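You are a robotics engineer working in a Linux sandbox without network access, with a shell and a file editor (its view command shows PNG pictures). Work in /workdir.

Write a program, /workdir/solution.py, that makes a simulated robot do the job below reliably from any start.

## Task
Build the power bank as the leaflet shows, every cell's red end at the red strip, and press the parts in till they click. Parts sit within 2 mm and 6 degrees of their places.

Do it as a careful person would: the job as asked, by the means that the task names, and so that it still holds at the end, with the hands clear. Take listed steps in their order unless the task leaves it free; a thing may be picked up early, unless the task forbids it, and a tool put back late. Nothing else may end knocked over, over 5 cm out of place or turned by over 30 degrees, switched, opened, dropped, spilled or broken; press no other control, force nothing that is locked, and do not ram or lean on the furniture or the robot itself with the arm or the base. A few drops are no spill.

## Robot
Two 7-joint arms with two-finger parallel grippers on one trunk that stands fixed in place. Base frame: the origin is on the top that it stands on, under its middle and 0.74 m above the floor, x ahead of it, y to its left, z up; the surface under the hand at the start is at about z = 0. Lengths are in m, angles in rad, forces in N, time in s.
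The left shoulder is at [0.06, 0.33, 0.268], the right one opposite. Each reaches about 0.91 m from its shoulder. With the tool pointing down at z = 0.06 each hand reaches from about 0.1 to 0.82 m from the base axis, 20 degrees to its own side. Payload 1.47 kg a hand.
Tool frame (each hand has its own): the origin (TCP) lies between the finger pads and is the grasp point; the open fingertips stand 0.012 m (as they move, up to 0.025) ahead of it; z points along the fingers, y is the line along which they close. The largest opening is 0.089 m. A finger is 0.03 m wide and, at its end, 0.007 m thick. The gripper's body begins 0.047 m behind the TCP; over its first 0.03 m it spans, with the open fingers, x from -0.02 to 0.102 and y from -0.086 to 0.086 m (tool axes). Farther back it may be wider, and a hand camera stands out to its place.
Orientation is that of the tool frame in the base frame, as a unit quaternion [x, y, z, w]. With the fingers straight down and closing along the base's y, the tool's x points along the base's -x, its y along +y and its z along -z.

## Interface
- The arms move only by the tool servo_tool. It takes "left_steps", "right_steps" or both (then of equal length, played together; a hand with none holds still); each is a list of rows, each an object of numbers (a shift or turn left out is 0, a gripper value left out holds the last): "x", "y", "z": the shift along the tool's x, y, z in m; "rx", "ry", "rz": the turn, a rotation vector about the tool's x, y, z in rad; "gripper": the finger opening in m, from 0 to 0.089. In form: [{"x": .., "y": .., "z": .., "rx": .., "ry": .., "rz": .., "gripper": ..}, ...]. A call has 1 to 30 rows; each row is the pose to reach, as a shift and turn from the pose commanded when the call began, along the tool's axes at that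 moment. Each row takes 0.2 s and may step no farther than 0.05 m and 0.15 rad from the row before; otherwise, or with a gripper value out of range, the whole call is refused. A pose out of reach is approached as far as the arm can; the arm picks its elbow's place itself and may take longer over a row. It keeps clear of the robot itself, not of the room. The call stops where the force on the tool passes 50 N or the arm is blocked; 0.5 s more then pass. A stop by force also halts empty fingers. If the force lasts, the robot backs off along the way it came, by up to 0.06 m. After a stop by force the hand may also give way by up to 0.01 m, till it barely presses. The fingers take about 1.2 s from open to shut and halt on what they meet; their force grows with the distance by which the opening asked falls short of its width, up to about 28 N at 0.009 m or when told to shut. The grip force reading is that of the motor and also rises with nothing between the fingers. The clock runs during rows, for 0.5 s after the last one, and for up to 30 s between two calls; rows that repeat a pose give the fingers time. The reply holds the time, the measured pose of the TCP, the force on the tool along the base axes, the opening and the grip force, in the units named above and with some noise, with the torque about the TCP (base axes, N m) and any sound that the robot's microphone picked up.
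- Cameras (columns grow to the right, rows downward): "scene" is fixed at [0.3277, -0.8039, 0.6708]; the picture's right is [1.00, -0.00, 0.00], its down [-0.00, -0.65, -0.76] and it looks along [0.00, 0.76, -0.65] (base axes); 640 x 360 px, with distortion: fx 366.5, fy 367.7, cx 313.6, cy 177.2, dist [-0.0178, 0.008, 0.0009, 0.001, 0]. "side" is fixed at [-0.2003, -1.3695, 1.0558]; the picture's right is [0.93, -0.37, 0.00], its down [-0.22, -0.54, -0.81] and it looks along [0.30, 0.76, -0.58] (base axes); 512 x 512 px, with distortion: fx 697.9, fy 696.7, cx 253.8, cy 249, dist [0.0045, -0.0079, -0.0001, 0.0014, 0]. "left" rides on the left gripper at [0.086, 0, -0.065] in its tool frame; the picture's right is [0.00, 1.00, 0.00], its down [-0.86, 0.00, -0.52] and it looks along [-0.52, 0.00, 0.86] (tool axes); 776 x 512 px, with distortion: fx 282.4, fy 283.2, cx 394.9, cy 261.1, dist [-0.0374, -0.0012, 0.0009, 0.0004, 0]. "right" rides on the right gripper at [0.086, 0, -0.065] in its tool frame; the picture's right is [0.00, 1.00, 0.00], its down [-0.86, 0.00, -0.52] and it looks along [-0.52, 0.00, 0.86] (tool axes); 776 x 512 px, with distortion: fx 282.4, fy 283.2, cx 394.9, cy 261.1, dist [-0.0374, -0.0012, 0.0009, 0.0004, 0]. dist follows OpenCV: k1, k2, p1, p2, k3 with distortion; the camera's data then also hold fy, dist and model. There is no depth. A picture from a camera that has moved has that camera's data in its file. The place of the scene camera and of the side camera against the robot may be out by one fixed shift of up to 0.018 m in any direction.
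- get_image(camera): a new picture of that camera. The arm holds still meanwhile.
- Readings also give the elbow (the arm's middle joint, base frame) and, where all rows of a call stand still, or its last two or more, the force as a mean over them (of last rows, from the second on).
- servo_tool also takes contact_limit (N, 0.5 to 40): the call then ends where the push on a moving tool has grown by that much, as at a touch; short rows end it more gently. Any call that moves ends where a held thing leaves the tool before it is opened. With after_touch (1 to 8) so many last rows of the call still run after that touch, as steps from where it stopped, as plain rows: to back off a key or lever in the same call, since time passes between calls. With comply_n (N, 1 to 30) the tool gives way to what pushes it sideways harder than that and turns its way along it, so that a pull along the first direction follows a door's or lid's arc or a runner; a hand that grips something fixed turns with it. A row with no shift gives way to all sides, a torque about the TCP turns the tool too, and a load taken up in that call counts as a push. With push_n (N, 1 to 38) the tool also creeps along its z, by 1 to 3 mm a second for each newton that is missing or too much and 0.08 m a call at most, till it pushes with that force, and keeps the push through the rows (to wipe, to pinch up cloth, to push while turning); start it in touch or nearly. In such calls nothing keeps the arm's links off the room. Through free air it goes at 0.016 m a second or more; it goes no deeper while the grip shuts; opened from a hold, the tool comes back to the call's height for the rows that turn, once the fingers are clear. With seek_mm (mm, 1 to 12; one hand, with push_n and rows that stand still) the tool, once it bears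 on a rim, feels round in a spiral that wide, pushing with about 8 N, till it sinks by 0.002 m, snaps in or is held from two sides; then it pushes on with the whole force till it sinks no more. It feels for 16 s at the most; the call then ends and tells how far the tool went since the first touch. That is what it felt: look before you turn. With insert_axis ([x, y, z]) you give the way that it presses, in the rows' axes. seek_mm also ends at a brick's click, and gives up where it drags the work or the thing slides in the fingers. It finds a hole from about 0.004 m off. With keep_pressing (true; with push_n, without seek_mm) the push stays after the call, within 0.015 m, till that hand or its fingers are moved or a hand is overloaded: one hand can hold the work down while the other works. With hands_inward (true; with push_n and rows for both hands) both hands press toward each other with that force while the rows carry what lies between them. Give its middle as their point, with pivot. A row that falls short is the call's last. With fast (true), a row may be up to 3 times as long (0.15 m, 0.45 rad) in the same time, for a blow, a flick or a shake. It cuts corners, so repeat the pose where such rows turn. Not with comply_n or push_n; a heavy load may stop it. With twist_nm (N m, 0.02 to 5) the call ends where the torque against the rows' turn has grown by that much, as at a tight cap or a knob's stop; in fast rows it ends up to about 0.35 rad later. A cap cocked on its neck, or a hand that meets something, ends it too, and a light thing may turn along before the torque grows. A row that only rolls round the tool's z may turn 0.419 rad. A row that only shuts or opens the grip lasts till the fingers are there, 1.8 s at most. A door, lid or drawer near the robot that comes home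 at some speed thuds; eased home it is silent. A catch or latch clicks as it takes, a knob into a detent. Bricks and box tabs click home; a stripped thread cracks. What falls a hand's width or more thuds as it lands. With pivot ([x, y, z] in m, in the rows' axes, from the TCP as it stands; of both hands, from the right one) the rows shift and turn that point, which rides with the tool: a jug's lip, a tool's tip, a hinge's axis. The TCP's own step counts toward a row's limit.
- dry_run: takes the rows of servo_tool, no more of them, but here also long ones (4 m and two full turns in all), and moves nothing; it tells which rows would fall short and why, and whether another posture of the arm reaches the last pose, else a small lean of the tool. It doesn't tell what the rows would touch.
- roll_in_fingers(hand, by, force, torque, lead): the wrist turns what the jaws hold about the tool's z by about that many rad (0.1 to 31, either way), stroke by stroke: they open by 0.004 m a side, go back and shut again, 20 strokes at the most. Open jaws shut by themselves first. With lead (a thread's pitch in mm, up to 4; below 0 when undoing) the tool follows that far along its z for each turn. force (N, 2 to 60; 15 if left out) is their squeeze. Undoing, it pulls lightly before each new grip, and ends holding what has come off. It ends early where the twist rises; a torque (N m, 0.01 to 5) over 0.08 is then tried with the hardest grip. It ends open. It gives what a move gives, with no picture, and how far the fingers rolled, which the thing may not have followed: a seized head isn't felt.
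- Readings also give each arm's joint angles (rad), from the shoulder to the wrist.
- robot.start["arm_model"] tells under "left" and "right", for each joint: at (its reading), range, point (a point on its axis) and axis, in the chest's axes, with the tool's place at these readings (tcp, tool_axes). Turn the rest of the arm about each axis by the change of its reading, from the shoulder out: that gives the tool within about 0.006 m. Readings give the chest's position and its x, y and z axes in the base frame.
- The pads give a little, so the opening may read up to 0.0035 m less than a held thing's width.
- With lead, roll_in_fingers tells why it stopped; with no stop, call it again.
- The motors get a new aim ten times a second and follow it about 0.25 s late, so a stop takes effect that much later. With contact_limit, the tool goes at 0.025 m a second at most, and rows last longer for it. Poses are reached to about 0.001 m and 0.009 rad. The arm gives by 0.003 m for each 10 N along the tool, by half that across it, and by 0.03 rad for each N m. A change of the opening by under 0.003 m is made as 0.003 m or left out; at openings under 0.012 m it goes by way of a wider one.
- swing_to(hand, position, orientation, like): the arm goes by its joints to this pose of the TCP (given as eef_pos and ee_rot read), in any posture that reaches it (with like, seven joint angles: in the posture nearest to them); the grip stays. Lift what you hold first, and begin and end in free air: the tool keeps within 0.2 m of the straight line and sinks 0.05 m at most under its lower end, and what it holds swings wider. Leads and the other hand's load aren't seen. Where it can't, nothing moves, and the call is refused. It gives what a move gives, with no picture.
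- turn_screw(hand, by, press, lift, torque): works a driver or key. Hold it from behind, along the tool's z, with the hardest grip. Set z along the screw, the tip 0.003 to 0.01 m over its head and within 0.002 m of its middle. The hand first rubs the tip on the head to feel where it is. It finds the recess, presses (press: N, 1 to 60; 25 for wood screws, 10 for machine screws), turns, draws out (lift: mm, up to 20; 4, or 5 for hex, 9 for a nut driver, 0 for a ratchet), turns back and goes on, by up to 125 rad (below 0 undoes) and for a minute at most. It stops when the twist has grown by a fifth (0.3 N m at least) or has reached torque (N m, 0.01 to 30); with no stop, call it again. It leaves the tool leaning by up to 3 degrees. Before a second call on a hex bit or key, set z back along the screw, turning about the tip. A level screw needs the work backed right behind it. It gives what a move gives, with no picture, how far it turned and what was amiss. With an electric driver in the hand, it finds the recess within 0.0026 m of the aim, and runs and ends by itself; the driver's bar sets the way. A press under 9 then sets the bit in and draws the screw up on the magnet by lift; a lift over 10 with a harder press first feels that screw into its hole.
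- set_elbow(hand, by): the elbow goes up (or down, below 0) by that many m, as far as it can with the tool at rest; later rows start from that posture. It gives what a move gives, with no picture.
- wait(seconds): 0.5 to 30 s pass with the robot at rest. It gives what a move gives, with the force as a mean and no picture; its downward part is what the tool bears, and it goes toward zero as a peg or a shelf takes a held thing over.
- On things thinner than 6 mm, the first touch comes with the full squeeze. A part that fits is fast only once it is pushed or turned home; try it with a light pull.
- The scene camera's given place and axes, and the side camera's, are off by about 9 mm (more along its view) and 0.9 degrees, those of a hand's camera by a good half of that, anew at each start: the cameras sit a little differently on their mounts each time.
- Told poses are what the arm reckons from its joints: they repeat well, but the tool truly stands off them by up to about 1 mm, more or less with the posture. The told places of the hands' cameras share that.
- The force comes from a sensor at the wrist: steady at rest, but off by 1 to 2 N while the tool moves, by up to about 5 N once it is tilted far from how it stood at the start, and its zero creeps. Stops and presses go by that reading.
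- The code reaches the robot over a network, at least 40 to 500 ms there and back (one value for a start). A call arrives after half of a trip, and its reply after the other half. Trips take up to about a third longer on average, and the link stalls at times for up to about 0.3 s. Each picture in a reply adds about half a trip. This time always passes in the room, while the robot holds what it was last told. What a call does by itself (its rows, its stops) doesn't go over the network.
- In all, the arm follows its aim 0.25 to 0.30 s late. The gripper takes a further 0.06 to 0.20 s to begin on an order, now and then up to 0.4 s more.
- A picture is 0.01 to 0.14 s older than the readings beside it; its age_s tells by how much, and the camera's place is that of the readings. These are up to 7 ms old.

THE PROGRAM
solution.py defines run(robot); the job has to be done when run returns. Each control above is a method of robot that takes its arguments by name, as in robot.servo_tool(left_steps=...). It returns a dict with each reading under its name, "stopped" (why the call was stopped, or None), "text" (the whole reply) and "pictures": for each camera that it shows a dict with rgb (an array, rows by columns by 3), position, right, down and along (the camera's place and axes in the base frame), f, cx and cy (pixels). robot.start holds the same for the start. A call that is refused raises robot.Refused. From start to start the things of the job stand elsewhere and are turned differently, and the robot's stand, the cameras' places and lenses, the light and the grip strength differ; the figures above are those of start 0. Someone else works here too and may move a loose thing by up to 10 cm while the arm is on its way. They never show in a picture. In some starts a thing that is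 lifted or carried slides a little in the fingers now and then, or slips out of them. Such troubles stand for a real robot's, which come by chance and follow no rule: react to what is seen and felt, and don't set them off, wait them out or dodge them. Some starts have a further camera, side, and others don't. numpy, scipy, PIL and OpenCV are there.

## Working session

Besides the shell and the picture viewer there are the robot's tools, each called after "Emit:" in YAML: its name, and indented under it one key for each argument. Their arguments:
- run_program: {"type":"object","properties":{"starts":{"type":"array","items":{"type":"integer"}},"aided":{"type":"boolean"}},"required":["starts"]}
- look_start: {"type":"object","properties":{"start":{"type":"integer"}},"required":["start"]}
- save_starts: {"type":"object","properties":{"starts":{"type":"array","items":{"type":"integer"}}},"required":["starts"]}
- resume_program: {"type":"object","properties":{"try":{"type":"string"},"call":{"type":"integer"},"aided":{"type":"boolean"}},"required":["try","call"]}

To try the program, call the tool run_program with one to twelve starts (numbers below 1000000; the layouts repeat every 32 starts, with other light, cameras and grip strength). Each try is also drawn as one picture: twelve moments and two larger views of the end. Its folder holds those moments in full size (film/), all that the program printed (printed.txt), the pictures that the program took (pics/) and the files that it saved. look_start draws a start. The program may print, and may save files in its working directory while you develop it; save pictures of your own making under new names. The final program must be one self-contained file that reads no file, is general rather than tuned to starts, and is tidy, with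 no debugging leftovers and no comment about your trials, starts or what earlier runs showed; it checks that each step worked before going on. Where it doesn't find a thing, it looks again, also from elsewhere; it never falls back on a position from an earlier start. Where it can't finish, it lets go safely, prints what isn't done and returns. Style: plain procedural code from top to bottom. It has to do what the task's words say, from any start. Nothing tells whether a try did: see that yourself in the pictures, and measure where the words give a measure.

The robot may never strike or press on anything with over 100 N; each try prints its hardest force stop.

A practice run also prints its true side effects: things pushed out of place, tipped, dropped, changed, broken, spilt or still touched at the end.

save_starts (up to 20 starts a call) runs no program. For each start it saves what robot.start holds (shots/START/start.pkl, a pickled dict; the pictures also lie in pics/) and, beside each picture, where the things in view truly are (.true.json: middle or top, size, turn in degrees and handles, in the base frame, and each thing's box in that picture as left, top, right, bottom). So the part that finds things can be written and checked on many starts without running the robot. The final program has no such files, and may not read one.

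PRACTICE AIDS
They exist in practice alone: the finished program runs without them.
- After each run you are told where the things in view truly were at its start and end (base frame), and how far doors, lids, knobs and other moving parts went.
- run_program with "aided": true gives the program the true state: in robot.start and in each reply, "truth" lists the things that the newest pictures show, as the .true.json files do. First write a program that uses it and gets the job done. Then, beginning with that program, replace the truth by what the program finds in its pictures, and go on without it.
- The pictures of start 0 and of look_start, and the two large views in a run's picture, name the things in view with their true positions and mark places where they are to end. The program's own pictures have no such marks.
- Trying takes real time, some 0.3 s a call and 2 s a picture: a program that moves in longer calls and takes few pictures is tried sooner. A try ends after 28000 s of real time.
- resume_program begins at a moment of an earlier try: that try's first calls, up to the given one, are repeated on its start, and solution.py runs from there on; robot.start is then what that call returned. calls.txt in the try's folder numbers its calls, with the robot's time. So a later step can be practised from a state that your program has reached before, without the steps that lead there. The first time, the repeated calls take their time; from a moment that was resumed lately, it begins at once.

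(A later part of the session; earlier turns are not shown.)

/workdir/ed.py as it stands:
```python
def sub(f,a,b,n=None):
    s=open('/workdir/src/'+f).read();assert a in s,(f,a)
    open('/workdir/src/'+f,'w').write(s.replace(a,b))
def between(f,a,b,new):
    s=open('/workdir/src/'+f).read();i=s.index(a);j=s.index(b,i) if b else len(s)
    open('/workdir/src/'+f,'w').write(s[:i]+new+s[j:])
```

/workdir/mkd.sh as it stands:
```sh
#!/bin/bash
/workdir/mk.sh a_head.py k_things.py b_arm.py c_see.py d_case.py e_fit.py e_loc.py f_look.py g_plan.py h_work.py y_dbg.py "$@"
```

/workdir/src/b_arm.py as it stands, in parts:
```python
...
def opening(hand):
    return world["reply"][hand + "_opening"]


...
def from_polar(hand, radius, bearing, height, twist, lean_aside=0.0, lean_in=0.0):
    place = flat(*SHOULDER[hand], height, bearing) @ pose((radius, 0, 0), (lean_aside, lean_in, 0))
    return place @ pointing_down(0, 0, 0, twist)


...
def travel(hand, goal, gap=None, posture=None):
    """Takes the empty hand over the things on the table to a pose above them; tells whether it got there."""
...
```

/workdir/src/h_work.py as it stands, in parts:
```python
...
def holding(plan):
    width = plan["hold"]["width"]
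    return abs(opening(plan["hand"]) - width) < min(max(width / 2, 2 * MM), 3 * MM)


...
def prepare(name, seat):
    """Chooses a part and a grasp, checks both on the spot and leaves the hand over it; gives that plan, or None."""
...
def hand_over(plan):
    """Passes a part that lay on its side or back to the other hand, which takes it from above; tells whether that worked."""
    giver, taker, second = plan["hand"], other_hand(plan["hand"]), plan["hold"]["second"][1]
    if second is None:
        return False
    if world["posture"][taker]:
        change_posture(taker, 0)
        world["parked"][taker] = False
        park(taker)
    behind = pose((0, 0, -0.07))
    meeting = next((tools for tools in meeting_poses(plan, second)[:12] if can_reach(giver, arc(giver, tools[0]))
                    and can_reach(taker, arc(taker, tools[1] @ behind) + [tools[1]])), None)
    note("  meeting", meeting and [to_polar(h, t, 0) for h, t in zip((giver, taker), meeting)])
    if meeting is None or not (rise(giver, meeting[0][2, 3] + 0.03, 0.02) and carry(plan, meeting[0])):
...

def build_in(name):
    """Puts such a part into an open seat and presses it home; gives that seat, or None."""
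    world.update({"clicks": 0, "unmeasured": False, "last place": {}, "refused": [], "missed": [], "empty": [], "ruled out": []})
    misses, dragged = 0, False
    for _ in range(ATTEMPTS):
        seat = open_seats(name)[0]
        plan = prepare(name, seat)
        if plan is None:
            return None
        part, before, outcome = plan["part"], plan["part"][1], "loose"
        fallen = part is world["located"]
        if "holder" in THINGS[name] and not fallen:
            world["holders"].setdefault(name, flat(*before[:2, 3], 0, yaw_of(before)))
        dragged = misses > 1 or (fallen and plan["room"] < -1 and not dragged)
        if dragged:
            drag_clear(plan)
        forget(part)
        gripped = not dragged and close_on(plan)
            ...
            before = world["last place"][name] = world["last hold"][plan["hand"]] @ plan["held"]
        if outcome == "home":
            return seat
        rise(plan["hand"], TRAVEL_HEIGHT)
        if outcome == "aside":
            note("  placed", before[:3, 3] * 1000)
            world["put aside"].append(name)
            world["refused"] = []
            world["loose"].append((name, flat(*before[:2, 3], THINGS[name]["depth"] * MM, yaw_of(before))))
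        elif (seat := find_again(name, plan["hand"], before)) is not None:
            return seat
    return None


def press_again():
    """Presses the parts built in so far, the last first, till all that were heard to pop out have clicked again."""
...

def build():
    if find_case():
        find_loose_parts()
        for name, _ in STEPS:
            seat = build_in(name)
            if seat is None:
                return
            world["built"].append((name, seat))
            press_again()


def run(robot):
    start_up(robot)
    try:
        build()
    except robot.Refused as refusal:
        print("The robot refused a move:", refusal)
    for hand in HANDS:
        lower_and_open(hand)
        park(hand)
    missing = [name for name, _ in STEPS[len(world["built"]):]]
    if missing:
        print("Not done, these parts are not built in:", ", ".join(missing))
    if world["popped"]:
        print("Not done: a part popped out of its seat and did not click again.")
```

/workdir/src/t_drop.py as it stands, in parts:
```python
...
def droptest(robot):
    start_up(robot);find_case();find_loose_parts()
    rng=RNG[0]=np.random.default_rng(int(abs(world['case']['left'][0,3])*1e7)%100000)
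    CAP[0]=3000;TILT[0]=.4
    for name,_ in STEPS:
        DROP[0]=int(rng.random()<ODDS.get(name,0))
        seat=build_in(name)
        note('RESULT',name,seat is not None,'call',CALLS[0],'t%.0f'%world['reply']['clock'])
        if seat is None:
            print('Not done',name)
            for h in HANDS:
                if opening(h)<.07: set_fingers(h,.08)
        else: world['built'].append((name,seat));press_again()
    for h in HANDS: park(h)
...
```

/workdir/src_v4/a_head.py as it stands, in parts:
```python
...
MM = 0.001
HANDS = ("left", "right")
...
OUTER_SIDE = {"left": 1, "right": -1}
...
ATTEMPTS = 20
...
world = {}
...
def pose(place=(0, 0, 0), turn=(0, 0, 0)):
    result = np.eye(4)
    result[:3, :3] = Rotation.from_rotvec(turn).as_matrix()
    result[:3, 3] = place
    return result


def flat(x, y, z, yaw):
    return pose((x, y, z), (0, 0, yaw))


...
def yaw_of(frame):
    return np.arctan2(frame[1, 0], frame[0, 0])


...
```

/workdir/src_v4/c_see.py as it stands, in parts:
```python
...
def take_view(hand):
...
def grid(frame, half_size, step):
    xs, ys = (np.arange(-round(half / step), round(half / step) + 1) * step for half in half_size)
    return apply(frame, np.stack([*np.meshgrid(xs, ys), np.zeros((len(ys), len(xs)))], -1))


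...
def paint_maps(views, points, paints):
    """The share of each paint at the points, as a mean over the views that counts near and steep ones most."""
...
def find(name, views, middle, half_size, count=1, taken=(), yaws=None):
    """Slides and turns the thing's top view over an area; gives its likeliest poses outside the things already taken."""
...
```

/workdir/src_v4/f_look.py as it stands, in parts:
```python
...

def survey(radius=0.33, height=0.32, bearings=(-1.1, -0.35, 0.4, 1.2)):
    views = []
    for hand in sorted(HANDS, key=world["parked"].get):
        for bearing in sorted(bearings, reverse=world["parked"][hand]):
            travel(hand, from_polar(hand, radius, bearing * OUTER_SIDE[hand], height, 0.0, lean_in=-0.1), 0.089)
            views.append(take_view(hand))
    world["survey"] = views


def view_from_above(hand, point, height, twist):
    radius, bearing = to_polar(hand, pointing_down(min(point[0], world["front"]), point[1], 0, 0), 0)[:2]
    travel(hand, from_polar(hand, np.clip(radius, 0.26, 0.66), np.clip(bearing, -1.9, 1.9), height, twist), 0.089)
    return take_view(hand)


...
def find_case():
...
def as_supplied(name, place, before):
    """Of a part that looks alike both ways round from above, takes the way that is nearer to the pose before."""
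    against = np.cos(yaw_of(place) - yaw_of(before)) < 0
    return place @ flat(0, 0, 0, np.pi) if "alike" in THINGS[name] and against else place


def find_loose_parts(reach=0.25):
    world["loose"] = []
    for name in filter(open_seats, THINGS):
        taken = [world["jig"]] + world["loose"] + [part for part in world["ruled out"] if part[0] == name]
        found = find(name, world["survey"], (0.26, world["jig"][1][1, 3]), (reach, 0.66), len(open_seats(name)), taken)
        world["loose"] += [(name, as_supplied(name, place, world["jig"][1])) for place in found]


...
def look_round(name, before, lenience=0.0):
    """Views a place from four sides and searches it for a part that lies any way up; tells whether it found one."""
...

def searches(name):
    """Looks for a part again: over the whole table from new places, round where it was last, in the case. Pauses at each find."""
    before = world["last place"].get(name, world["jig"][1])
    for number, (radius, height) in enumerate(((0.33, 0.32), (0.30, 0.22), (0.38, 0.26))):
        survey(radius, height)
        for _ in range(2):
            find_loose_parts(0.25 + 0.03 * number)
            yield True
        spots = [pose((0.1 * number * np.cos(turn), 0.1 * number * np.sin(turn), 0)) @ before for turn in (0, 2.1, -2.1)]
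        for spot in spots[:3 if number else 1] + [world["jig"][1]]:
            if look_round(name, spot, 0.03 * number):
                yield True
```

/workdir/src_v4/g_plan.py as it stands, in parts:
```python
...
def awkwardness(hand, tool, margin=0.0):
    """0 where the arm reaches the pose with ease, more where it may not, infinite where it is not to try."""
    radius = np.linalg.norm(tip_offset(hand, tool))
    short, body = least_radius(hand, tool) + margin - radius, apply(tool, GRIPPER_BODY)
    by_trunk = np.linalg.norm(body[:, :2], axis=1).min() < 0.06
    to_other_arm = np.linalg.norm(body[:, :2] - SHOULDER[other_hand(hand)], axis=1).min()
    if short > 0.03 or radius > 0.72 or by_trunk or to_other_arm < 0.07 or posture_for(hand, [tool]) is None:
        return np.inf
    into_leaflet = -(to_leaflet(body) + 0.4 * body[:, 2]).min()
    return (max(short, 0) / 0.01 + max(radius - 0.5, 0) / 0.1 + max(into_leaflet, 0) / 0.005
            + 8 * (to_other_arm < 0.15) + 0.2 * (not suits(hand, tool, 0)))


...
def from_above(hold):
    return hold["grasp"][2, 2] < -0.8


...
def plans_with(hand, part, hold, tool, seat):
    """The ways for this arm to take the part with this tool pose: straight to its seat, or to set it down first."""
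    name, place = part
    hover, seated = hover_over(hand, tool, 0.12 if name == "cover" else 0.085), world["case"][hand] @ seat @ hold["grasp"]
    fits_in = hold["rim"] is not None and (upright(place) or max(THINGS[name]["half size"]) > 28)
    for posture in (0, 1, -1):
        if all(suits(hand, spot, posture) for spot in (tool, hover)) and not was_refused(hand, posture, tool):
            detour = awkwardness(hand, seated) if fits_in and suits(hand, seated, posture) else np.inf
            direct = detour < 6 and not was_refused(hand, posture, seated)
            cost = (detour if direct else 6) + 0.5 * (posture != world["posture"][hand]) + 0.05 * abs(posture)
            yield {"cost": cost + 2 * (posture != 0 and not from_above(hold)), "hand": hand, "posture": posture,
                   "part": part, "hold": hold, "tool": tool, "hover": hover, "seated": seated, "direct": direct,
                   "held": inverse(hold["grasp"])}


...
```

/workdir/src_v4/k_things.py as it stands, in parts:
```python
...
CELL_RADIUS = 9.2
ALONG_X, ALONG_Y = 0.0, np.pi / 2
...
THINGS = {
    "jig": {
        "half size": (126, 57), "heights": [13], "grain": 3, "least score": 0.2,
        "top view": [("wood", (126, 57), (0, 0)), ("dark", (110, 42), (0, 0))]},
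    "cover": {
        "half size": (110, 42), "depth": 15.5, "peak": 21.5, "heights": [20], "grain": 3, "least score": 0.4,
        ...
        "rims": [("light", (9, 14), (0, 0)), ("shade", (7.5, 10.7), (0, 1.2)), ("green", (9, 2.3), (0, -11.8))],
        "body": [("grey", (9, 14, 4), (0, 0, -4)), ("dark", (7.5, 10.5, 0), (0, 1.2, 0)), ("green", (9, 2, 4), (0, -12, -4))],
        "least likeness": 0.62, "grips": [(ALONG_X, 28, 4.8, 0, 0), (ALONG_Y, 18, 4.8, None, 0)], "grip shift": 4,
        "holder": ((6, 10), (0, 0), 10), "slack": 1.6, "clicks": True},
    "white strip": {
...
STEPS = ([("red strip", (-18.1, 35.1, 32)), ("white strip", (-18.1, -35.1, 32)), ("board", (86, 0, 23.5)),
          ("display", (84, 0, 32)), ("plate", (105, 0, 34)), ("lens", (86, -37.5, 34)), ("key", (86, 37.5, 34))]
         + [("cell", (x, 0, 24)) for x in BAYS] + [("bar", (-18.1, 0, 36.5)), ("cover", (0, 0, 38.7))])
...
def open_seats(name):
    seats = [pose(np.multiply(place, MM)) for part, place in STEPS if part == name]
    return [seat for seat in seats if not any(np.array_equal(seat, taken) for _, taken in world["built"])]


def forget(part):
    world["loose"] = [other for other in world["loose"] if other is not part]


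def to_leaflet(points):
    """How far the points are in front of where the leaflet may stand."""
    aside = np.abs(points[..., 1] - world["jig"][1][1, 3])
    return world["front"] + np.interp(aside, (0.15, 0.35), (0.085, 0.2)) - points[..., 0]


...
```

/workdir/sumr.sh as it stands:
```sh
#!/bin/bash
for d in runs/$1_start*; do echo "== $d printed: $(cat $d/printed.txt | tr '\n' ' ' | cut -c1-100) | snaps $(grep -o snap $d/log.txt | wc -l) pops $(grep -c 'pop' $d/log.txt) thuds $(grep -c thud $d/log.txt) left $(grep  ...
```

```bash
cd /workdir; cp -r src src_v5; cat > e2.py <<'E'
from ed import *
# 1
sub('h_work.py','    if second is None:\n        return False\n    if world["posture"][taker]:','    if second is None or plan["posture"]:\n        return False\n    if world["posture"][taker]:')
sub('g_plan.py','cost + 2 * (posture != 0 and not from_above(hold))','cost + 4 * (posture != 0 and not from_above(hold))')
# 2
sub('k_things.py','''"body": [("grey", (9, 14, 4), (0, 0, -4)), ("dark",''','''"body": [("white", (9, 14, 4), (0, 0, -4)), ("dark",''')
sub('k_things.py','''"least likeness": 0.62, "grips": [(ALONG_X, 28, 4.8, 0, 0), (ALONG_Y, 18, 4.8, None, 0)], "grip shift": 4,
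        "holder"''','''"least likeness": 0.69, "telling": 0.2, "grips": [(ALONG_X, 28, 4.8, 0, 0), (ALONG_Y, 18, 4.8, None, 0)],
        "grip shift": 4, "holder"''')
# 3
sub('g_plan.py','short > 0.03 or radius > 0.72 or by_trunk or to_other_arm < 0.07','short > 0.06 or radius > 0.72 or by_trunk or to_other_arm < 0.045')
# 5
sub('k_things.py','np.interp(aside, (0.15, 0.35), (0.085, 0.2))','np.interp(aside, (0.15, 0.35, 0.45), (0.085, 0.2, 0.4))')
between('f_look.py','def survey(','def view_from_above','''def survey(radius, height, twists=(0.0,)):
    """Views the table from an arc round each arm's foot; with the tool twisted, the camera looks outward."""
    views = []
    for hand, twist in itertools.product(sorted(HANDS, key=world["parked"].get), twists):
        for bearing in sorted((-1.1, -0.35, 0.4, 1.2), reverse=world["parked"][hand]):
            travel(hand, from_polar(hand, radius, bearing * OUTER_SIDE[hand], height, twist, lean_in=-0.1), 0.089)
            views.append(take_view(hand))
    world["survey"] = views


''')
sub('f_look.py','''world["loose"] += [(name, as_supplied(name, place, world["jig"][1])) for place in found]''','''world["loose"] += [(name, as_supplied(name, place, world["jig"][1])) for place in found if to_leaflet(place[:3, 3]) > -0.1]''')
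sub('f_look.py','''(reach, 0.66), len''','''(reach, 0.41 + reach), len''')
between('f_look.py','def searches(',None,'''def searches(name):
    """Looks for a part again: over the whole table from new places, round where it was last, in the case. Pauses at each find."""
    before = world["last place"].get(name, world["jig"][1])
    rounds = ((0.33, 0.32, [0.0], 0.25), (0.30, 0.22, [0.0], 0.28), (0.36, 0.28, [0.0, 2.4], 0.48))
    for number, (radius, height, twists, reach) in enumerate(rounds):
        survey(radius, height, twists)
        for _ in range(2):
            find_loose_parts(reach)
            yield True
        spots = [pose((0.1 * number * np.cos(turn), 0.1 * number * np.sin(turn), 0)) @ before for turn in (0, 2.1, -2.1)]
        for spot in spots[:3 if number else 1] + [world["jig"][1]]:
            if look_round(name, spot, 0.03 * number):
                yield True


def on_brink(place):
    """Whether a cell has the blue mat on one side and the bare table on the other."""
    shares = []
    for side in (-1, 1):
        ground = grid(place @ pose((side * 0.016, 0, -0.01)), (0.004, 0.024), 0.002)
        mat, table = paint_maps(world["survey"], ground, ["blue", "white"]).mean((1, 2))
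        shares.append(mat / (mat + table + 0.02))
    return abs(shares[0] - shares[1]) > 0.7
''')
# 6
sub('h_work.py','''    width = plan["hold"]["width"]
    return abs(opening(plan["hand"]) - width) < min(max(width / 2, 2 * MM), 3 * MM)''','''    width = plan["hold"]["width"]
    return width - 1.5 * MM < opening(plan["hand"]) < width + np.clip(width / 2, 2 * MM, 3 * MM)''')
# 4
between('h_work.py','def build_in(','        part, before, outcome','''def begin_step():
    world.update({"clicks": 0, "unmeasured": False, "last place": {}, "refused": [], "missed": [], "empty": [], "ruled out": []})


def build_in(name, only_aside=False):
    """Puts such a part into an open seat and presses it home; gives that seat, or None. Or only sets it aside."""
    misses, dragged = 0, False
    for _ in range(ATTEMPTS):
        seat = open_seats(name)[0]
        plan = prepare(name, seat)
        if plan is None:
            return None
        plan["direct"] &= not only_aside
''')
sub('h_work.py','''            world["loose"].append((name, flat(*before[:2, 3], THINGS[name]["depth"] * MM, yaw_of(before))))
''','''            world["loose"].append((name, flat(*before[:2, 3], THINGS[name]["depth"] * MM, yaw_of(before))))
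            if only_aside:
                return None
''')
between('h_work.py','def build():','def run(','''def secure_cells():
    """Sets down on the bare table any cell that lies on the very edge of a mat, from where a nudge would roll it away."""
    for part in [part for part in world["loose"] if part[0] == "cell" and on_brink(part[1])]:
        begin_step()
        forget(part)
        if not look_round(*part):
            world["loose"].append(part)
        elif world["located"][1][2, 3] > (CELL_RADIUS + 2) * MM:
            build_in("cell", only_aside=True)
        world["located"] = None


def build():
    if find_case():
        find_loose_parts()
        secure_cells()
        for name, _ in STEPS:
            begin_step()
            seat = build_in(name)
            if seat is None:
                return
            world["built"].append((name, seat))
            press_again()


''')
sub('t_drop.py',"        seat=build_in(name)","        begin_step();seat=build_in(name)")
sub('t_drop.py',"find_case();find_loose_parts()","find_case();find_loose_parts();secure_cells()")
E
python3 e2.py && ./mkd.sh t_drop.py && python3 undef.py; grep -n "ruled out" src/*.py | cut -c1-150; export OMP_NUM_THREADS=1; time python3 t13.py display "044_*" "pass" 3
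```

```text
2014 ../solution.py
unused []
src/b_arm.py:214:    world.update({key: [] for key in ("loose", "built", "ruled out", "put aside")})
src/f_look.py:60:        taken = [world["jig"]] + world["loose"] + [part for part in world["ruled out"] if part[0] == name]
src/h_work.py:64:        world["ruled out"].append(plan["part"])
src/h_work.py:394:    world.update({"clicks": 0, "unmeasured": False, "last place": {}, "refused": [], "missed": [], "empty": [], "ruled out": []})
044_start120 61 was 0.73 [341.2 198.4  32.4] now 0.82 [341.3 198.   32.7] yaw -121 tilt 82 ERR 1.6
044_start120 71 was 0.78 [320.3 195.5  29. ] now 0.94 [319.4 195.   29.9] yaw -90 tilt 4 ERR 1.5
044_start120 80 was 0.77 [324.6 197.5  30.1] now 0.91 [324.2 196.3  31. ] yaw -88 tilt 6 ERR 2.1
044_start121 50 was 0.69 [ 225.4 -430.7   13.1] now 0.74 [ 225.6 -430.6   15.2] yaw -92 tilt 90 ERR 1.4
044_start121 54 was 0.69 [ 225.4 -430.7   13.6] now 0.72 [ 225.5 -431.    14.5] yaw -92 tilt 90 ERR 0.7
044_start123 39 was 0.85 [ 243.5 -520.6    8.5] now 0.86 [ 243.7 -520.5    8.7] yaw -89 tilt 12 ERR 1.1
044_start124 64 was 0.78 [ 234.6 -451.8   11.7] now 0.87 [ 235.  -451.4   12.3] yaw 65 tilt 154 ERR 1.2
044_start124 69 was 0.81 [ 235.1 -451.    12.2] now 0.92 [ 235.1 -451.    12.2] yaw 61 tilt 157 ERR 1.4
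044_start124 74 was 0.81 [ 235.  -451.1   12. ] now 0.92 [ 235.  -451.2   12. ] yaw 61 tilt 158 ERR 1.3
044_start125 38 was 0.81 [ 319.5 -304.5   31.3] now 0.97 [ 318.6 -305.1   31.8] yaw -84 tilt 11 ERR 2.6
044_start126 67 was 0.67 [ 427.5 -234.2    3.6] now 0.73 [ 427.5 -233.5    5. ] yaw -95 tilt 21 ERR 1.2
044_start127 43 was 0.71 [ 354.1 -159.    10.2] now 0.82 [ 352.6 -158.8    7.8] yaw -88 tilt 2 ERR 3.8
044_start127 52 was 0.77 [ 320.4 -100.4   28.8] now 0.89 [ 319.7 -101.3   32. ] yaw -88 tilt 13 ERR 3.0
real	1m10.852s
user	1m9.085s
sys	0m1.635s
```

Emit:
run_program:
  starts: [155,154,141,128,152,153]

```text
start 155: the program ran to its end; ended at 2601 s after 1253 calls; force stops 1, the hardest at 50 N; side effects: none; picture: runs/045_start155/film.png
truly, at the start (base frame, m): red contact strip middle [0.443, 0.08, 0.013], turned -90.0 degrees; white contact strip middle [0.403, 0.08, 0.013], turned -90.0 degrees; orange port plate middle [0.253, -0.678, 0.014], turned -79.0 degrees; white torch lens middle [0.226, -0.576, 0.014], turned -79.0 degrees; purple key panel middle [0.236, -0.627, 0.014], turned -79.0 degrees; green round cell middle [0.299, 0.207, 0.016], turned 136.0 degrees; green round cell middle [0.094, 0.167, 0.009], turned 154.0 degrees; green round cell middle [0.285, 0.131, 0.014], turned -90.0 degrees; green round cell middle [0.095, 0.044, 0.009], turned -101.0 degrees; green round cell middle [0.199, 0.052, 0.012], turned -87.0 degrees; green round cell middle [0.221, -0.004, 0.013], turned 1.0 degrees; green round cell middle [0.146, -0.2, 0.009], turned -153.0 degrees; green round cell middle [0.329, -0.022, 0.013], turned 153.0 degrees; blue socket board middle [0.206, -0.473, 0.02], turned -79.0 degrees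; charge display middle [0.217, -0.527, 0.014], turned -79.0 degrees; yellow cell bar middle [0.287, -0.559, 0.016], turned -79.0 degrees
truly, at the end (base frame, m): red contact strip middle [0.355, -0.201, 0.024], turned -90.0 degrees; white contact strip middle [0.285, -0.201, 0.024], turned -90.0 degrees; orange port plate middle [0.32, -0.325, 0.025], turned -90.0 degrees; white torch lens middle [0.282, -0.305, 0.025], turned -90.0 degrees; purple key panel middle [0.358, -0.305, 0.025], turned -90.0 degrees; green round cell middle [0.32, -0.191, 0.024], turned -90.0 degrees; green round cell middle [0.32, -0.255, 0.024], turned -90.0 degrees; green round cell middle [0.32, -0.17, 0.024], turned -90.0 degrees; green round cell middle [0.32, -0.234, 0.024], turned 92.0 degrees; green round cell middle [0.32, -0.127, 0.024], turned -90.0 degrees; green round cell middle [-0.034, -0.007, 0.009], turned -179.0 degrees; green round cell middle [0.32, -0.212, 0.024], turned -90.0 degrees; green round cell middle [0.32, -0.148, 0.024], turned -90.0 degrees; blue socket board middle [0.32, -0.306, 0.021], turned -90.0 degrees; charge display middle [0.32, -0.304, 0.028], turned -90.0 degrees; yellow cell bar middle [0.287, -0.559, 0.016], turned -79.0 degrees
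CAP

start 154: the program ran to its end; ended at 1102 s after 698 calls; force stops 0; side effects: none; picture: runs/045_start154/film.png
truly, at the start (base frame, m): red contact strip middle [0.439, 0.277, 0.013], turned -90.0 degrees; white contact strip middle [0.399, 0.277, 0.013], turned -90.0 degrees; orange port plate middle [0.178, -0.401, 0.014], turned -100.0 degrees; white torch lens middle [0.189, -0.297, 0.014], turned -100.0 degrees; purple key panel middle [0.18, -0.348, 0.014], turned -100.0 degrees; green round cell middle [0.362, 0.499, 0.009], turned 72.0 degrees; green round cell middle [0.278, 0.397, 0.016], turned -48.0 degrees; green round cell middle [0.281, 0.328, 0.014], turned -90.0 degrees; green round cell middle [0.191, 0.344, 0.011], turned 81.0 degrees; green round cell middle [0.286, 0.277, 0.013], turned -88.0 degrees; green round cell middle [0.221, 0.218, 0.013], turned -3.0 degrees; green round cell middle [0.281, 0.192, 0.014], turned 90.0 degrees; green round cell middle [0.281, 0.158, 0.014], turned -90.0 degrees; blue socket board middle [0.207, -0.193, 0.02], turned -100.0 degrees; charge display middle [0.198, -0.247, 0.014], turned -100.0 degrees; yellow cell bar middle [0.252, -0.303, 0.016], turned -100.0 degrees
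truly, at the end (base frame, m): red contact strip middle [0.355, -0.001, 0.024], turned -90.0 degrees; white contact strip middle [0.285, -0.002, 0.024], turned -90.0 degrees; orange port plate middle [0.32, -0.125, 0.025], turned -90.0 degrees; white torch lens middle [0.282, -0.106, 0.025], turned -90.0 degrees; purple key panel middle [0.18, -0.349, 0.014], turned -100.0 degrees; green round cell middle [0.362, 0.499, 0.009], turned 72.0 degrees; green round cell middle [0.278, 0.397, 0.016], turned -48.0 degrees; green round cell middle [0.281, 0.328, 0.014], turned -90.0 degrees; green round cell middle [0.191, 0.344, 0.011], turned 81.0 degrees; green round cell middle [0.286, 0.277, 0.013], turned -88.0 degrees; green round cell middle [0.184, -0.008, 0.009], turned -90.0 degrees; green round cell middle [0.281, 0.192, 0.014], turned 90.0 degrees; green round cell middle [0.281, 0.158, 0.014], turned -90.0 degrees; blue socket board middle [0.32, -0.106, 0.021], turned -90.0 degrees; charge display middle [0.32, -0.104, 0.028], turned -89.0 degrees; yellow cell bar middle [0.252, -0.303, 0.016], turned -100.0 degrees
Not done, these parts are not built in: key, cell, cell, cell, cell, cell, cell, cell, cell, bar, cover

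start 141: the program ran to its end; ended at 2512 s after 1326 calls; force stops 0; side effects: none; picture: runs/045_start141/film.png
truly, at the start (base frame, m): red contact strip middle [0.443, 0.38, 0.013], turned -90.0 degrees; white contact strip middle [0.403, 0.38, 0.013], turned -90.0 degrees; orange port plate middle [0.273, -0.389, 0.014], turned -75.0 degrees; green round cell middle [0.349, 0.585, 0.009], turned -38.0 degrees; green round cell middle [0.156, 0.54, 0.009], turned 111.0 degrees; green round cell middle [0.353, 0.473, 0.013], turned 28.0 degrees; green round cell middle [0.24, 0.484, 0.014], turned 69.0 degrees; green round cell middle [0.229, 0.404, 0.013], turned -5.0 degrees; green round cell middle [0.36, 0.345, 0.013], turned -42.0 degrees; green round cell middle [0.285, 0.353, 0.016], turned 161.0 degrees; green round cell middle [0.062, 0.213, 0.009], turned 95.0 degrees; blue socket board middle [0.214, -0.187, 0.02], turned -75.0 degrees; charge display middle [0.228, -0.24, 0.014], turned -75.0 degrees; yellow cell bar middle [0.3, -0.268, 0.016], turned -75.0 degrees; orange power bank lid middle [0.366, -0.434, 0.02], turned 15.0 degrees; power bank leaflet middle [0.632, 0.178, 0.133], turned -87.0 degrees
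truly, at the end (base frame, m): red contact strip middle [0.355, 0.098, 0.024], turned -90.0 degrees; white contact strip middle [0.285, 0.098, 0.024], turned -90.0 degrees; orange port plate middle [0.32, -0.025, 0.025], turned -90.0 degrees; green round cell middle [0.32, 0.151, 0.024], turned -90.0 degrees; green round cell middle [0.32, 0.087, 0.024], turned -90.0 degrees; green round cell middle [0.32, 0.13, 0.024], turned -90.0 degrees; green round cell middle [0.32, 0.109, 0.024], turned -90.0 degrees; green round cell middle [0.32, 0.023, 0.024], turned -90.0 degrees; green round cell middle [0.32, 0.173, 0.024], turned -90.0 degrees; green round cell middle [0.32, 0.044, 0.024], turned -90.0 degrees; green round cell middle [0.32, 0.066, 0.024], turned 90.0 degrees; blue socket board middle [0.32, -0.006, 0.021], turned -90.0 degrees; charge display middle [0.32, -0.004, 0.028], turned -90.0 degrees; yellow cell bar middle [0.32, 0.099, 0.035], turned -90.0 degrees; orange power bank lid middle [0.32, 0.08, 0.042], turned -90.0 degrees; blue cell mat middle [0.345, 0.38, 0.005], turned -90.0 degrees

start 128: the program ran to its end; ended at 1187 s after 783 calls; force stops 0; side effects: none; picture: runs/045_start128/film.png
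truly, at the start (base frame, m): red contact strip middle [0.443, 0.28, 0.013], turned -90.0 degrees; white contact strip middle [0.403, 0.28, 0.013], turned -90.0 degrees; orange port plate middle [0.27, -0.45, 0.014], turned -78.0 degrees; white torch lens middle [0.242, -0.349, 0.014], turned -78.0 degrees; purple key panel middle [0.253, -0.4, 0.014], turned -78.0 degrees; green round cell middle [0.161, 0.461, 0.009], turned 31.0 degrees; green round cell middle [0.171, 0.411, 0.009], turned 131.0 degrees; green round cell middle [0.336, 0.346, 0.013], turned -10.0 degrees; green round cell middle [0.364, 0.321, 0.013], turned 15.0 degrees; green round cell middle [0.285, 0.263, 0.014], turned 90.0 degrees; green round cell middle [0.285, 0.229, 0.014], turned -90.0 degrees; green round cell middle [0.285, 0.195, 0.014], turned 90.0 degrees; green round cell middle [0.275, 0.142, 0.013], turned -104.0 degrees; blue socket board middle [0.22, -0.246, 0.02], turned -78.0 degrees; charge display middle [0.232, -0.3, 0.014], turned -78.0 degrees; yellow cell bar middle [0.303, -0.331, 0.016], turned -78.0 degrees
truly, at the end (base frame, m): red contact strip middle [0.355, -0.001, 0.024], turned -90.0 degrees; white contact strip middle [0.285, -0.002, 0.024], turned -90.0 degrees; orange port plate middle [0.32, -0.125, 0.025], turned -90.0 degrees; white torch lens middle [0.283, -0.106, 0.025], turned -90.0 degrees; purple key panel middle [0.358, -0.106, 0.025], turned -89.0 degrees; green round cell middle [0.32, -0.055, 0.024], turned -90.0 degrees; green round cell middle [0.32, -0.077, 0.024], turned -90.0 degrees; green round cell middle [0.32, -0.012, 0.024], turned 90.0 degrees; green round cell middle [0.32, -0.034, 0.024], turned -90.0 degrees; green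 round cell middle [0.32, 0.009, 0.024], turned -90.0 degrees; green round cell middle [0.32, 0.073, 0.024], turned -90.0 degrees; green round cell middle [0.32, 0.03, 0.024], turned -90.0 degrees; green round cell middle [0.32, 0.052, 0.024], turned -90.0 degrees; blue socket board middle [0.32, -0.106, 0.021], turned -90.0 degrees; charge display middle [0.32, -0.104, 0.028], turned -90.0 degrees; yellow cell bar middle [0.32, -0.001, 0.035], turned -90.0 degrees

start 152: the program ran to its end; ended at 1173 s after 827 calls; force stops 0; side effects: none; picture: runs/045_start152/film.png
truly, at the start (base frame, m): red contact strip middle [0.493, 0.593, 0.013], turned -97.0 degrees; white contact strip middle [0.454, 0.597, 0.013], turned -97.0 degrees; orange port plate middle [0.148, -0.124, 0.014], turned -106.0 degrees; white torch lens middle [0.17, -0.022, 0.014], turned -106.0 degrees; purple key panel middle [0.156, -0.071, 0.014], turned -106.0 degrees; green round cell middle [0.35, 0.729, 0.014], turned -97.0 degrees; green round cell middle [0.255, 0.728, 0.011], turned 60.0 degrees; green round cell middle [0.331, 0.68, 0.014], turned -106.0 degrees; green round cell middle [0.348, 0.592, 0.013], turned 84.0 degrees; green round cell middle [0.199, 0.593, 0.009], turned -12.0 degrees; green round cell middle [0.331, 0.56, 0.014], turned -97.0 degrees; green round cell middle [0.117, 0.443, 0.009], turned 75.0 degrees; green round cell middle [0.202, 0.328, 0.009], turned -102.0 degrees; blue socket board middle [0.199, 0.079, 0.02], turned -106.0 degrees; charge display middle [0.184, 0.027, 0.014], turned -106.0 degrees; yellow cell bar middle [0.232, -0.034, 0.016], turned -106.0 degrees
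truly, at the end (base frame, m): red contact strip middle [0.356, 0.298, 0.024], turned -90.0 degrees; white contact strip middle [0.285, 0.298, 0.024], turned -90.0 degrees; orange port plate middle [0.321, 0.175, 0.025], turned -90.0 degrees; white torch lens middle [0.282, 0.194, 0.025], turned -90.0 degrees; purple key panel middle [0.358, 0.194, 0.025], turned -91.0 degrees; green round cell middle [0.32, 0.266, 0.024], turned -90.0 degrees; green round cell middle [0.32, 0.287, 0.024], turned -90.0 degrees; green round cell middle [0.32, 0.309, 0.024], turned -90.0 degrees; green round cell middle [0.32, 0.33, 0.024], turned -90.0 degrees; green round cell middle [0.32, 0.352, 0.024], turned -90.0 degrees; green round cell middle [0.32, 0.373, 0.024], turned -90.0 degrees; green round cell middle [0.117, 0.443, 0.009], turned 75.0 degrees; green round cell middle [0.202, 0.328, 0.009], turned -102.0 degrees; blue socket board middle [0.32, 0.194, 0.021], turned -90.0 degrees; charge display middle [0.32, 0.196, 0.028], turned -90.0 degrees; yellow cell bar middle [0.232, -0.034, 0.016], turned -106.0 degrees
Not done, these parts are not built in: cell, cell, bar, cover

start 153: the program ran to its end; ended at 1142 s after 698 calls; force stops 0; side effects: none; picture: runs/045_start153/film.png
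truly, at the start (base frame, m): red contact strip middle [0.364, 0.11, 0.013], turned -89.0 degrees; white contact strip middle [0.324, 0.109, 0.013], turned -89.0 degrees; orange port plate middle [0.27, -0.647, 0.014], turned -97.0 degrees; white torch lens middle [0.276, -0.542, 0.014], turned -97.0 degrees; purple key panel middle [0.27, -0.594, 0.014], turned -97.0 degrees; green round cell middle [0.12, 0.221, 0.011], turned -85.0 degrees; green round cell middle [0.205, 0.193, 0.014], turned 91.0 degrees; green round cell middle [0.088, 0.171, 0.009], turned -35.0 degrees; green round cell middle [0.206, 0.125, 0.014], turned -89.0 degrees; green round cell middle [0.123, 0.077, 0.011], turned -101.0 degrees; green round cell middle [0.206, 0.057, 0.014], turned -89.0 degrees; green round cell middle [0.217, -0.107, 0.009], turned -26.0 degrees; green round cell middle [0.259, -0.012, 0.013], turned -176.0 degrees; blue socket board middle [0.29, -0.438, 0.02], turned -97.0 degrees; charge display middle [0.283, -0.492, 0.014], turned -97.0 degrees; yellow cell bar middle [0.34, -0.545, 0.016], turned -97.0 degrees
truly, at the end (base frame, m): red contact strip middle [0.355, -0.202, 0.024], turned -90.0 degrees; white contact strip middle [0.285, -0.202, 0.024], turned -90.0 degrees; orange port plate middle [0.32, -0.325, 0.025], turned -90.0 degrees; white torch lens middle [0.283, -0.306, 0.025], turned -90.0 degrees; purple key panel middle [0.358, -0.306, 0.025], turned -90.0 degrees; green round cell middle [0.32, -0.277, 0.024], turned -90.0 degrees; green round cell middle [0.32, -0.256, 0.024], turned -90.0 degrees; green round cell middle [0.32, -0.213, 0.024], turned -90.0 degrees; green round cell middle [0.32, -0.127, 0.024], turned -90.0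 degrees; green round cell middle [0.32, -0.191, 0.024], turned -90.0 degrees; green round cell middle [0.32, -0.17, 0.024], turned -90.0 degrees; green round cell middle [0.32, -0.149, 0.024], turned -90.0 degrees; blue socket board middle [0.32, -0.306, 0.021], turned -90.0 degrees; charge display middle [0.32, -0.304, 0.028], turned -90.0 degrees; yellow cell bar middle [0.32, -0.201, 0.035], turned -90.0 degrees; orange power bank lid middle [0.32, -0.22, 0.042], turned -90.0 degrees
```

```bash
cd /workdir; ./sumr.sh 045 110 | cut -c1-220 | awk '/^==/{n=0} n++<14'; echo; sed -n 1,22p runs/045_start155/notes.txt | cut -c1-170
```

```text
== runs/045_start128 printed:  | snaps 12 pops 0 thuds 0 left 0 LOST 1 MISSED 1 placed 3 drag 0 handover 0 reach 0 noreach 3
 : located cell s0.84 [275.6 142.5 12.4] yaw -103 tilt 74 None view 22
 cell call : MISSED op 0.0
 cell call : look round LOST [209.5 -6.5 8.2]
 cell call : located cell s0.81 [187.7 85.7 8.3] yaw -4 tilt 81 None view 67
 cell call : located cell s0.84 [187.6 85. 9. ] yaw -3 tilt 40 None view 71
== runs/045_start141 printed:  | snaps 12 pops 0 thuds 0 left 3 LOST 9 MISSED 4 placed 2 drag 1 handover 0 reach 1 noreach 5
 : located cell s0.82 [230.6 402.4 13. ] yaw -4 tilt 21 None view 22
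 cell call : !! 105 left stopped in row 1 (left hand): the held thing left the tool; the commanded pose is now
 cell call : look round LOST [248.7 411.1 65.4]
 cell call : located cell s0.61 [286.4 354.7 25.4] yaw -17 tilt 178 None view 27
 cell call : located cell s0.59 [287.1 351.1 24.8] yaw -20 tilt 179 None view 31
 red strip : !! 172 left stopped in row 6 (left hand): the held thing left the tool; the commanded pose is now
 red strip : look round LOST [444.4 379.4 50.1]
 red strip : located red strip s0.76 [445.2 380.3 16.7] yaw -89 tilt 149 None view 40
 red strip : !! 201 left stopped in row 5 (left hand): the held thing left the tool; the commanded pose is now
 red strip : look round LOST [440.8 379.6 53.7]
 red strip : !! swing refused
 red strip : located red strip s0.76 [444.5 380.7 16.5] yaw -89 tilt 149 None view 46
 cell call : MISSED op 0.0
== runs/045_start152 printed: Not done, these parts are not built in: cell, cell, bar, cover  | snaps 8 pops 0 thuds 0 left 0 LOST 0 MISSED 0 placed 0 drag 0 handover 0 reach 0 noreach 16
== runs/045_start153 printed:  | snaps 12 pops 0 thuds 0 left 0 LOST 0 MISSED 0 placed 3 drag 0 handover 0 reach 0 noreach 0
== runs/045_start154 printed: Not done, these parts are not built in: key, cell, cell, cell, cell, cell, cell, cell, cell, bar, co | snaps 2 pops 0 thuds 0 left 0 LOST 1 MISSED 0 placed 1 drag 0 handover 0 reach 0 noreac
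 : located cell s0.84 [222.1 218.5 12.5] yaw -3 tilt 18 None view 22
 cell call : look round LOST [184. -7.5 43.8]
 cell call : located cell s0.82 [185.5 -6. 8.4] yaw -90 tilt 2 None view 27
 key None : plan key None
 key None : plan key None
 key None : plan key None
 key None : located key s0.43 [295.6 -99.7 37.2] yaw -90 tilt 90 None view 115
 key None : located key s0.43 [ 320.7 -102.8 34.5] yaw 2 tilt 90 None view 119
 key None : plan key None
== runs/045_start155 printed: CAP  | snaps 9 pops 0 thuds 0 left 1 LOST 8 MISSED 6 placed 2 drag 2 handover 0 reach 0 noreach 0
 : located cell s0.84 [219.7 -2.8 12.5] yaw 1 tilt 18 None view 22
 cell call : MISSED op 0.0
 cell call : look round LOST [219.9 -3.2 12.7]
 cell call : located cell s0.57 [322.8 -16.5 19.1] yaw -28 tilt 136 None view 27
 cell call : located cell s0.58 [326.4 -18.6 14.7] yaw -28 tilt 172 None view 31
 display call : located display s0.65 [113.8 38.5 33.7] yaw -16 tilt 64 None view 53
 display None : plan display None
 cell call : !! 612 right stopped in row 6 (right hand): the held thing left the tool; the commanded pose is n
 cell call : look round LOST [217.1 -27.2 66.3]
 cell call : located cell s0.83 [149.6 0.6 9.4] yaw -95 tilt 11 None view 108
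 cell call : located cell s0.80 [150.4 0.3 8.9] yaw -95 tilt 29 None view 112
 cell None : plan cell None
 cell None : plan cell None

case right [20, 19, 18, 18, 15, 20, 18] [ 320.2 -220.6  -90. ]
case left [19, 18, 15, 9, 17, 18, 18] [ 318.5 -219.1  -90. ]
  located cell s0.84 [219.7  -2.8  12.5] yaw 1 tilt 18 None view 22
  close 0 [219.9  -3.2  12.7] 1 s0.98 ;
plan cell call 89 t184 left cost 2.3 w65 room 2.1 gap 73 p0  [219.9  -3.2  12.7] r373 tw1.1 lean 0.00 0.00
  still there [0. 0. 0.] 0.63
plan cell call 92 t195 left cost 1.9 w65 room 2.1 gap 73 p0  [219.9  -3.2  12.7] r373 tw1.1 lean 0.00 0.00
  short [-0.2  0.   0.3] False
  MISSED op 0.0
  look round LOST [219.9  -3.2  12.7]
  located cell s0.57 [322.8 -16.5  19.1] yaw -28 tilt 136 None view 27
  located cell s0.58 [326.4 -18.6  14.7] yaw -28 tilt 172 None view 31
  close 0 [326.2 -20.   12.6] 153 s1.00 ;
plan cell call 127 t269 right cost 20.9 w65 room 24.1 gap 77 p0  [198.   50.9  12. ] r405 tw0.4 lean 0.00 0.00
  close 0.035 [199.4  49.   10.4] -87 s1.00 ;
plan cell call 136 t296 right cost 20.2 w65 room 25.1 gap 77 p0  [199.4  49.   10.4] r404 tw0.4 lean 0.00 0.00
  short [-0.3 -0.1  0.6] False
  set down [ 184.  -111.2   26.8]
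  placed [ 183.3 -111.1   10.4]
plan red strip call 152 t326 right cost 21.3 w4 room 21.6 gap 16 p0  [442.   80.9  21. ] r561 tw0.7 lean 0.00 0.00
  case 15 [0.2 0.1 0.1 0. ] view 37
plan red strip call 155 t330 right cost 21.2 w4 room 21.6 gap 16 p0  [442.   80.9  21. ] r561 tw0.7 lean 0.00 0.00
```

```bash
cd /workdir; sed -n 1,16p runs/045_start154/notes.txt | cut -c1-170; grep -n "plan key" -A2 runs/045_start154/notes.txt | head -50 | cut -c1-170
```

```text
case right [18, 19, 18, 16, 12, 18, 18] [319.4 -20.4 -90. ]
case left [19, 18, 16, 9, 17, 18, 19] [321.3 -19.3 -89.9]
  located cell s0.84 [222.1 218.5  12.5] yaw -3 tilt 18 None view 22
  close 0 [222.  218.1  12.4] -3 s0.99 ;
plan cell call 89 t147 left cost 1.3 w65 room 11.8 gap 77 p-1  [222.  218.1  12.4] r197 tw-2.6 lean 0.00 0.00
  still there [0. 0. 0.] 0.64
plan cell call 94 t168 left cost 0.4 w65 room 11.8 gap 77 p-1  [222.  218.1  12.4] r197 tw-2.6 lean 0.00 0.00
  short [ 0.3 -0.2 -0.4] False
  set down [184.   -7.6  25.8]
  look round LOST [184.   -7.5  43.8]
  located cell s0.82 [185.5  -6.    8.4] yaw -90 tilt 2 None view 27
  close 0 [186.6  -6.1   8.7] -90 s0.99 ;
plan cell call 123 t219 left cost 0.9 w65 room 31.0 gap 77 p0  [186.6  -6.1   8.7] r359 tw-0.4 lean 0.00 0.00
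  still there [0. 0. 0.] 0.62
plan cell call 126 t231 left cost 0.2 w65 room 31.0 gap 77 p0  [186.6  -6.1   8.7] r359 tw-0.4 lean 0.00 0.00
  short [-0.4 -0.3  0.4] False
89:plan key call 340 t504 right cost 25.3 w4 room 21.8 gap 16 p1  [ 180.5 -347.8   23. ] r122 tw-1.6 lean 0.00 0.00
90-  case 14 [-0.4 -0.3  0.2  0. ] view 60
91:plan key call 343 t508 right cost 25.6 w4 room 21.8 gap 16 p1  [ 180.5 -347.8   23. ] r122 tw-1.6 lean 0.00 0.00
92-  close 0.035 [ 179.2 -349.1   21.8] 80 s1.00 ;
93:plan key call 350 t514 right cost 24.9 w4 room 23.7 gap 16 p1  [ 179.2 -349.1   21.8] r121 tw-1.6 lean 0.00 0.00
94-  no reach 
95:plan key call 351 t514 right cost 25.4 w4 room 23.7 gap 16 p-1  [ 179.2 -349.1   21.8] r121 tw-1.6 lean 0.00 0.00
96-  case 6 [-2.2  0.8 -1.  -0.8] view 63
97:plan key call 358 t542 right cost 25.3 w4 room 23.7 gap 16 p-1  [ 179.2 -349.1   21.8] r121 tw-1.6 lean 0.00 0.00
98-  close 0.035 [ 178.8 -348.3   20.9] 79 s1.00 ;
99:plan key call 365 t548 right cost 25.0 w4 room 22.8 gap 16 p-1  [ 178.8 -348.3   20.9] r120 tw-1.6 lean 0.00 0.00
100-  no reach 
101:plan key call 366 t548 right cost 25.6 w4 room 21.8 gap 16 p-1  [ 178.8 -348.3   20.9] r120 tw-1.6 lean 0.14 -0.00
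102-  no reach 
103:plan key call 367 t548 right cost 26.1 w4 room 21.8 gap 16 p1  [ 178.8 -348.3   20.9] r120 tw-1.6 lean 0.14 -0.00
104-  case 12 [-0.6 -0.5  0.2  0. ] view 66
105:plan key call 374 t575 right cost 26.2 w4 room 21.8 gap 16 p1  [ 178.8 -348.3   20.9] r120 tw-1.6 lean 0.14 -0.00
106-  close 0.035 [ 179.2 -349.    21.9] 80 s1.00 ;
107:plan key call 381 t582 right cost 25.6 w4 room 22.3 gap 16 p1  [ 179.2 -349.    21.9] r121 tw-1.6 lean 0.14 0.00
108-  no reach 
109:plan key call 382 t582 right cost 26.1 w4 room 20.4 gap 16 p1  [ 179.2 -349.    21.9] r121 tw-1.5 lean 0.28 0.01
110-  close 0.035 [ 179.4 -348.9   22. ] 80 s0.98 ;
111:plan key call 388 t585 right cost 26.0 w4 room 20.3 gap 16 p1  [ 179.4 -348.9   22. ] r121 tw-1.5 lean 0.28 0.01
112-  no reach 
113:plan key call 389 t585 right cost 26.6 w4 room 23.9 gap 16 p1  [ 179.4 -348.9   22. ] r121 tw-1.6 lean -0.14 0.01
114-  case 17 [-0.4 -0.4  0.1  0. ] view 71
115:plan key call 392 t591 right cost 26.2 w4 room 23.9 gap 16 p1  [ 179.4 -348.9   22. ] r121 tw-1.6 lean -0.14 0.01
116-  close 0.035 [ 179.2 -349.4   21.8] 80 s1.00 ;
117:plan key call 399 t598 right cost 25.6 w4 room 24.3 gap 16 p1  [ 179.2 -349.4   21.8] r121 tw-1.6 lean -0.14 0.01
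118-  no reach 
119:plan key call 400 t598 right cost 26.2 w4 room 24.0 gap 16 p1  [ 179.2 -349.4   21.8] r121 tw-1.6 lean -0.28 0.02
120-  no reach 
121:plan key call 401 t598 right cost 27.1 w4 room 23.9 gap 16 p-1  [ 179.2 -349.4   21.8] r121 tw1.6 lean 0.00 0.00
122-  case 9 [-0.4  0.3  0.2  0.1] view 74
123:plan key call 407 t618 right cost 25.3 w4 room 23.9 gap 16 p-1  [ 179.2 -349.4   21.8] r121 tw1.6 lean 0.00 0.00
124-  close 0.035 [ 180.  -348.4   22.2] 80 s1.00 ;
125:plan key call 414 t626 right cost 24.8 w4 room 22.9 gap 16 p-1  [ 180.  -348.4   22.2] r121 tw1.6 lean 0.00 0.00
126-  no reach 
127:plan key call 415 t626 right cost 25.5 w4 room 21.6 gap 16 p-1  [ 180.  -348.4   22.2] r121 tw1.6 lean 0.14 0.00
128-  no reach 
129:plan key call 416 t626 right cost 26.1 w4 room 19.7 gap 16 p-1  [ 180.  -348.4   22.2] r121 tw1.6 lean 0.28 0.01
130-  case 13 [-0.6  0.3  0.4  0.1] view 77
131:plan key call 419 t630 right cost 26.5 w4 room 19.7 gap 16 p-1  [ 180.  -348.4   22.2] r121 tw1.6 lean 0.28 0.01
132-  close 0.035 [ 180.1 -348.4   21.6] 80 s1.00 ;
133:plan key call 427 t638 right cost 26.1 w4 room 19.8 gap 16 p-1  [ 180.1 -348.4   21.6] r121 tw1.6 lean 0.28 0.01
134-  no reach 
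135:plan key call 428 t638 right cost 32.0 w4 room 21.6 gap 16 p1 FETCH z-1.0 [ 180.1 -348.4   21.6] r121 tw1.6 lean 0.14 0.00
136-  close 0.035 [ 179.3 -348.9   21.6] 80 s1.00 ;
137:plan key call 438 t667 right cost 30.9 w4 room 23.4 gap 16 p1 FETCH z-1.0 [ 179.3 -348.9   21.6] r121 tw1.6 lean 0.00 0.00
138-  no reach 
```

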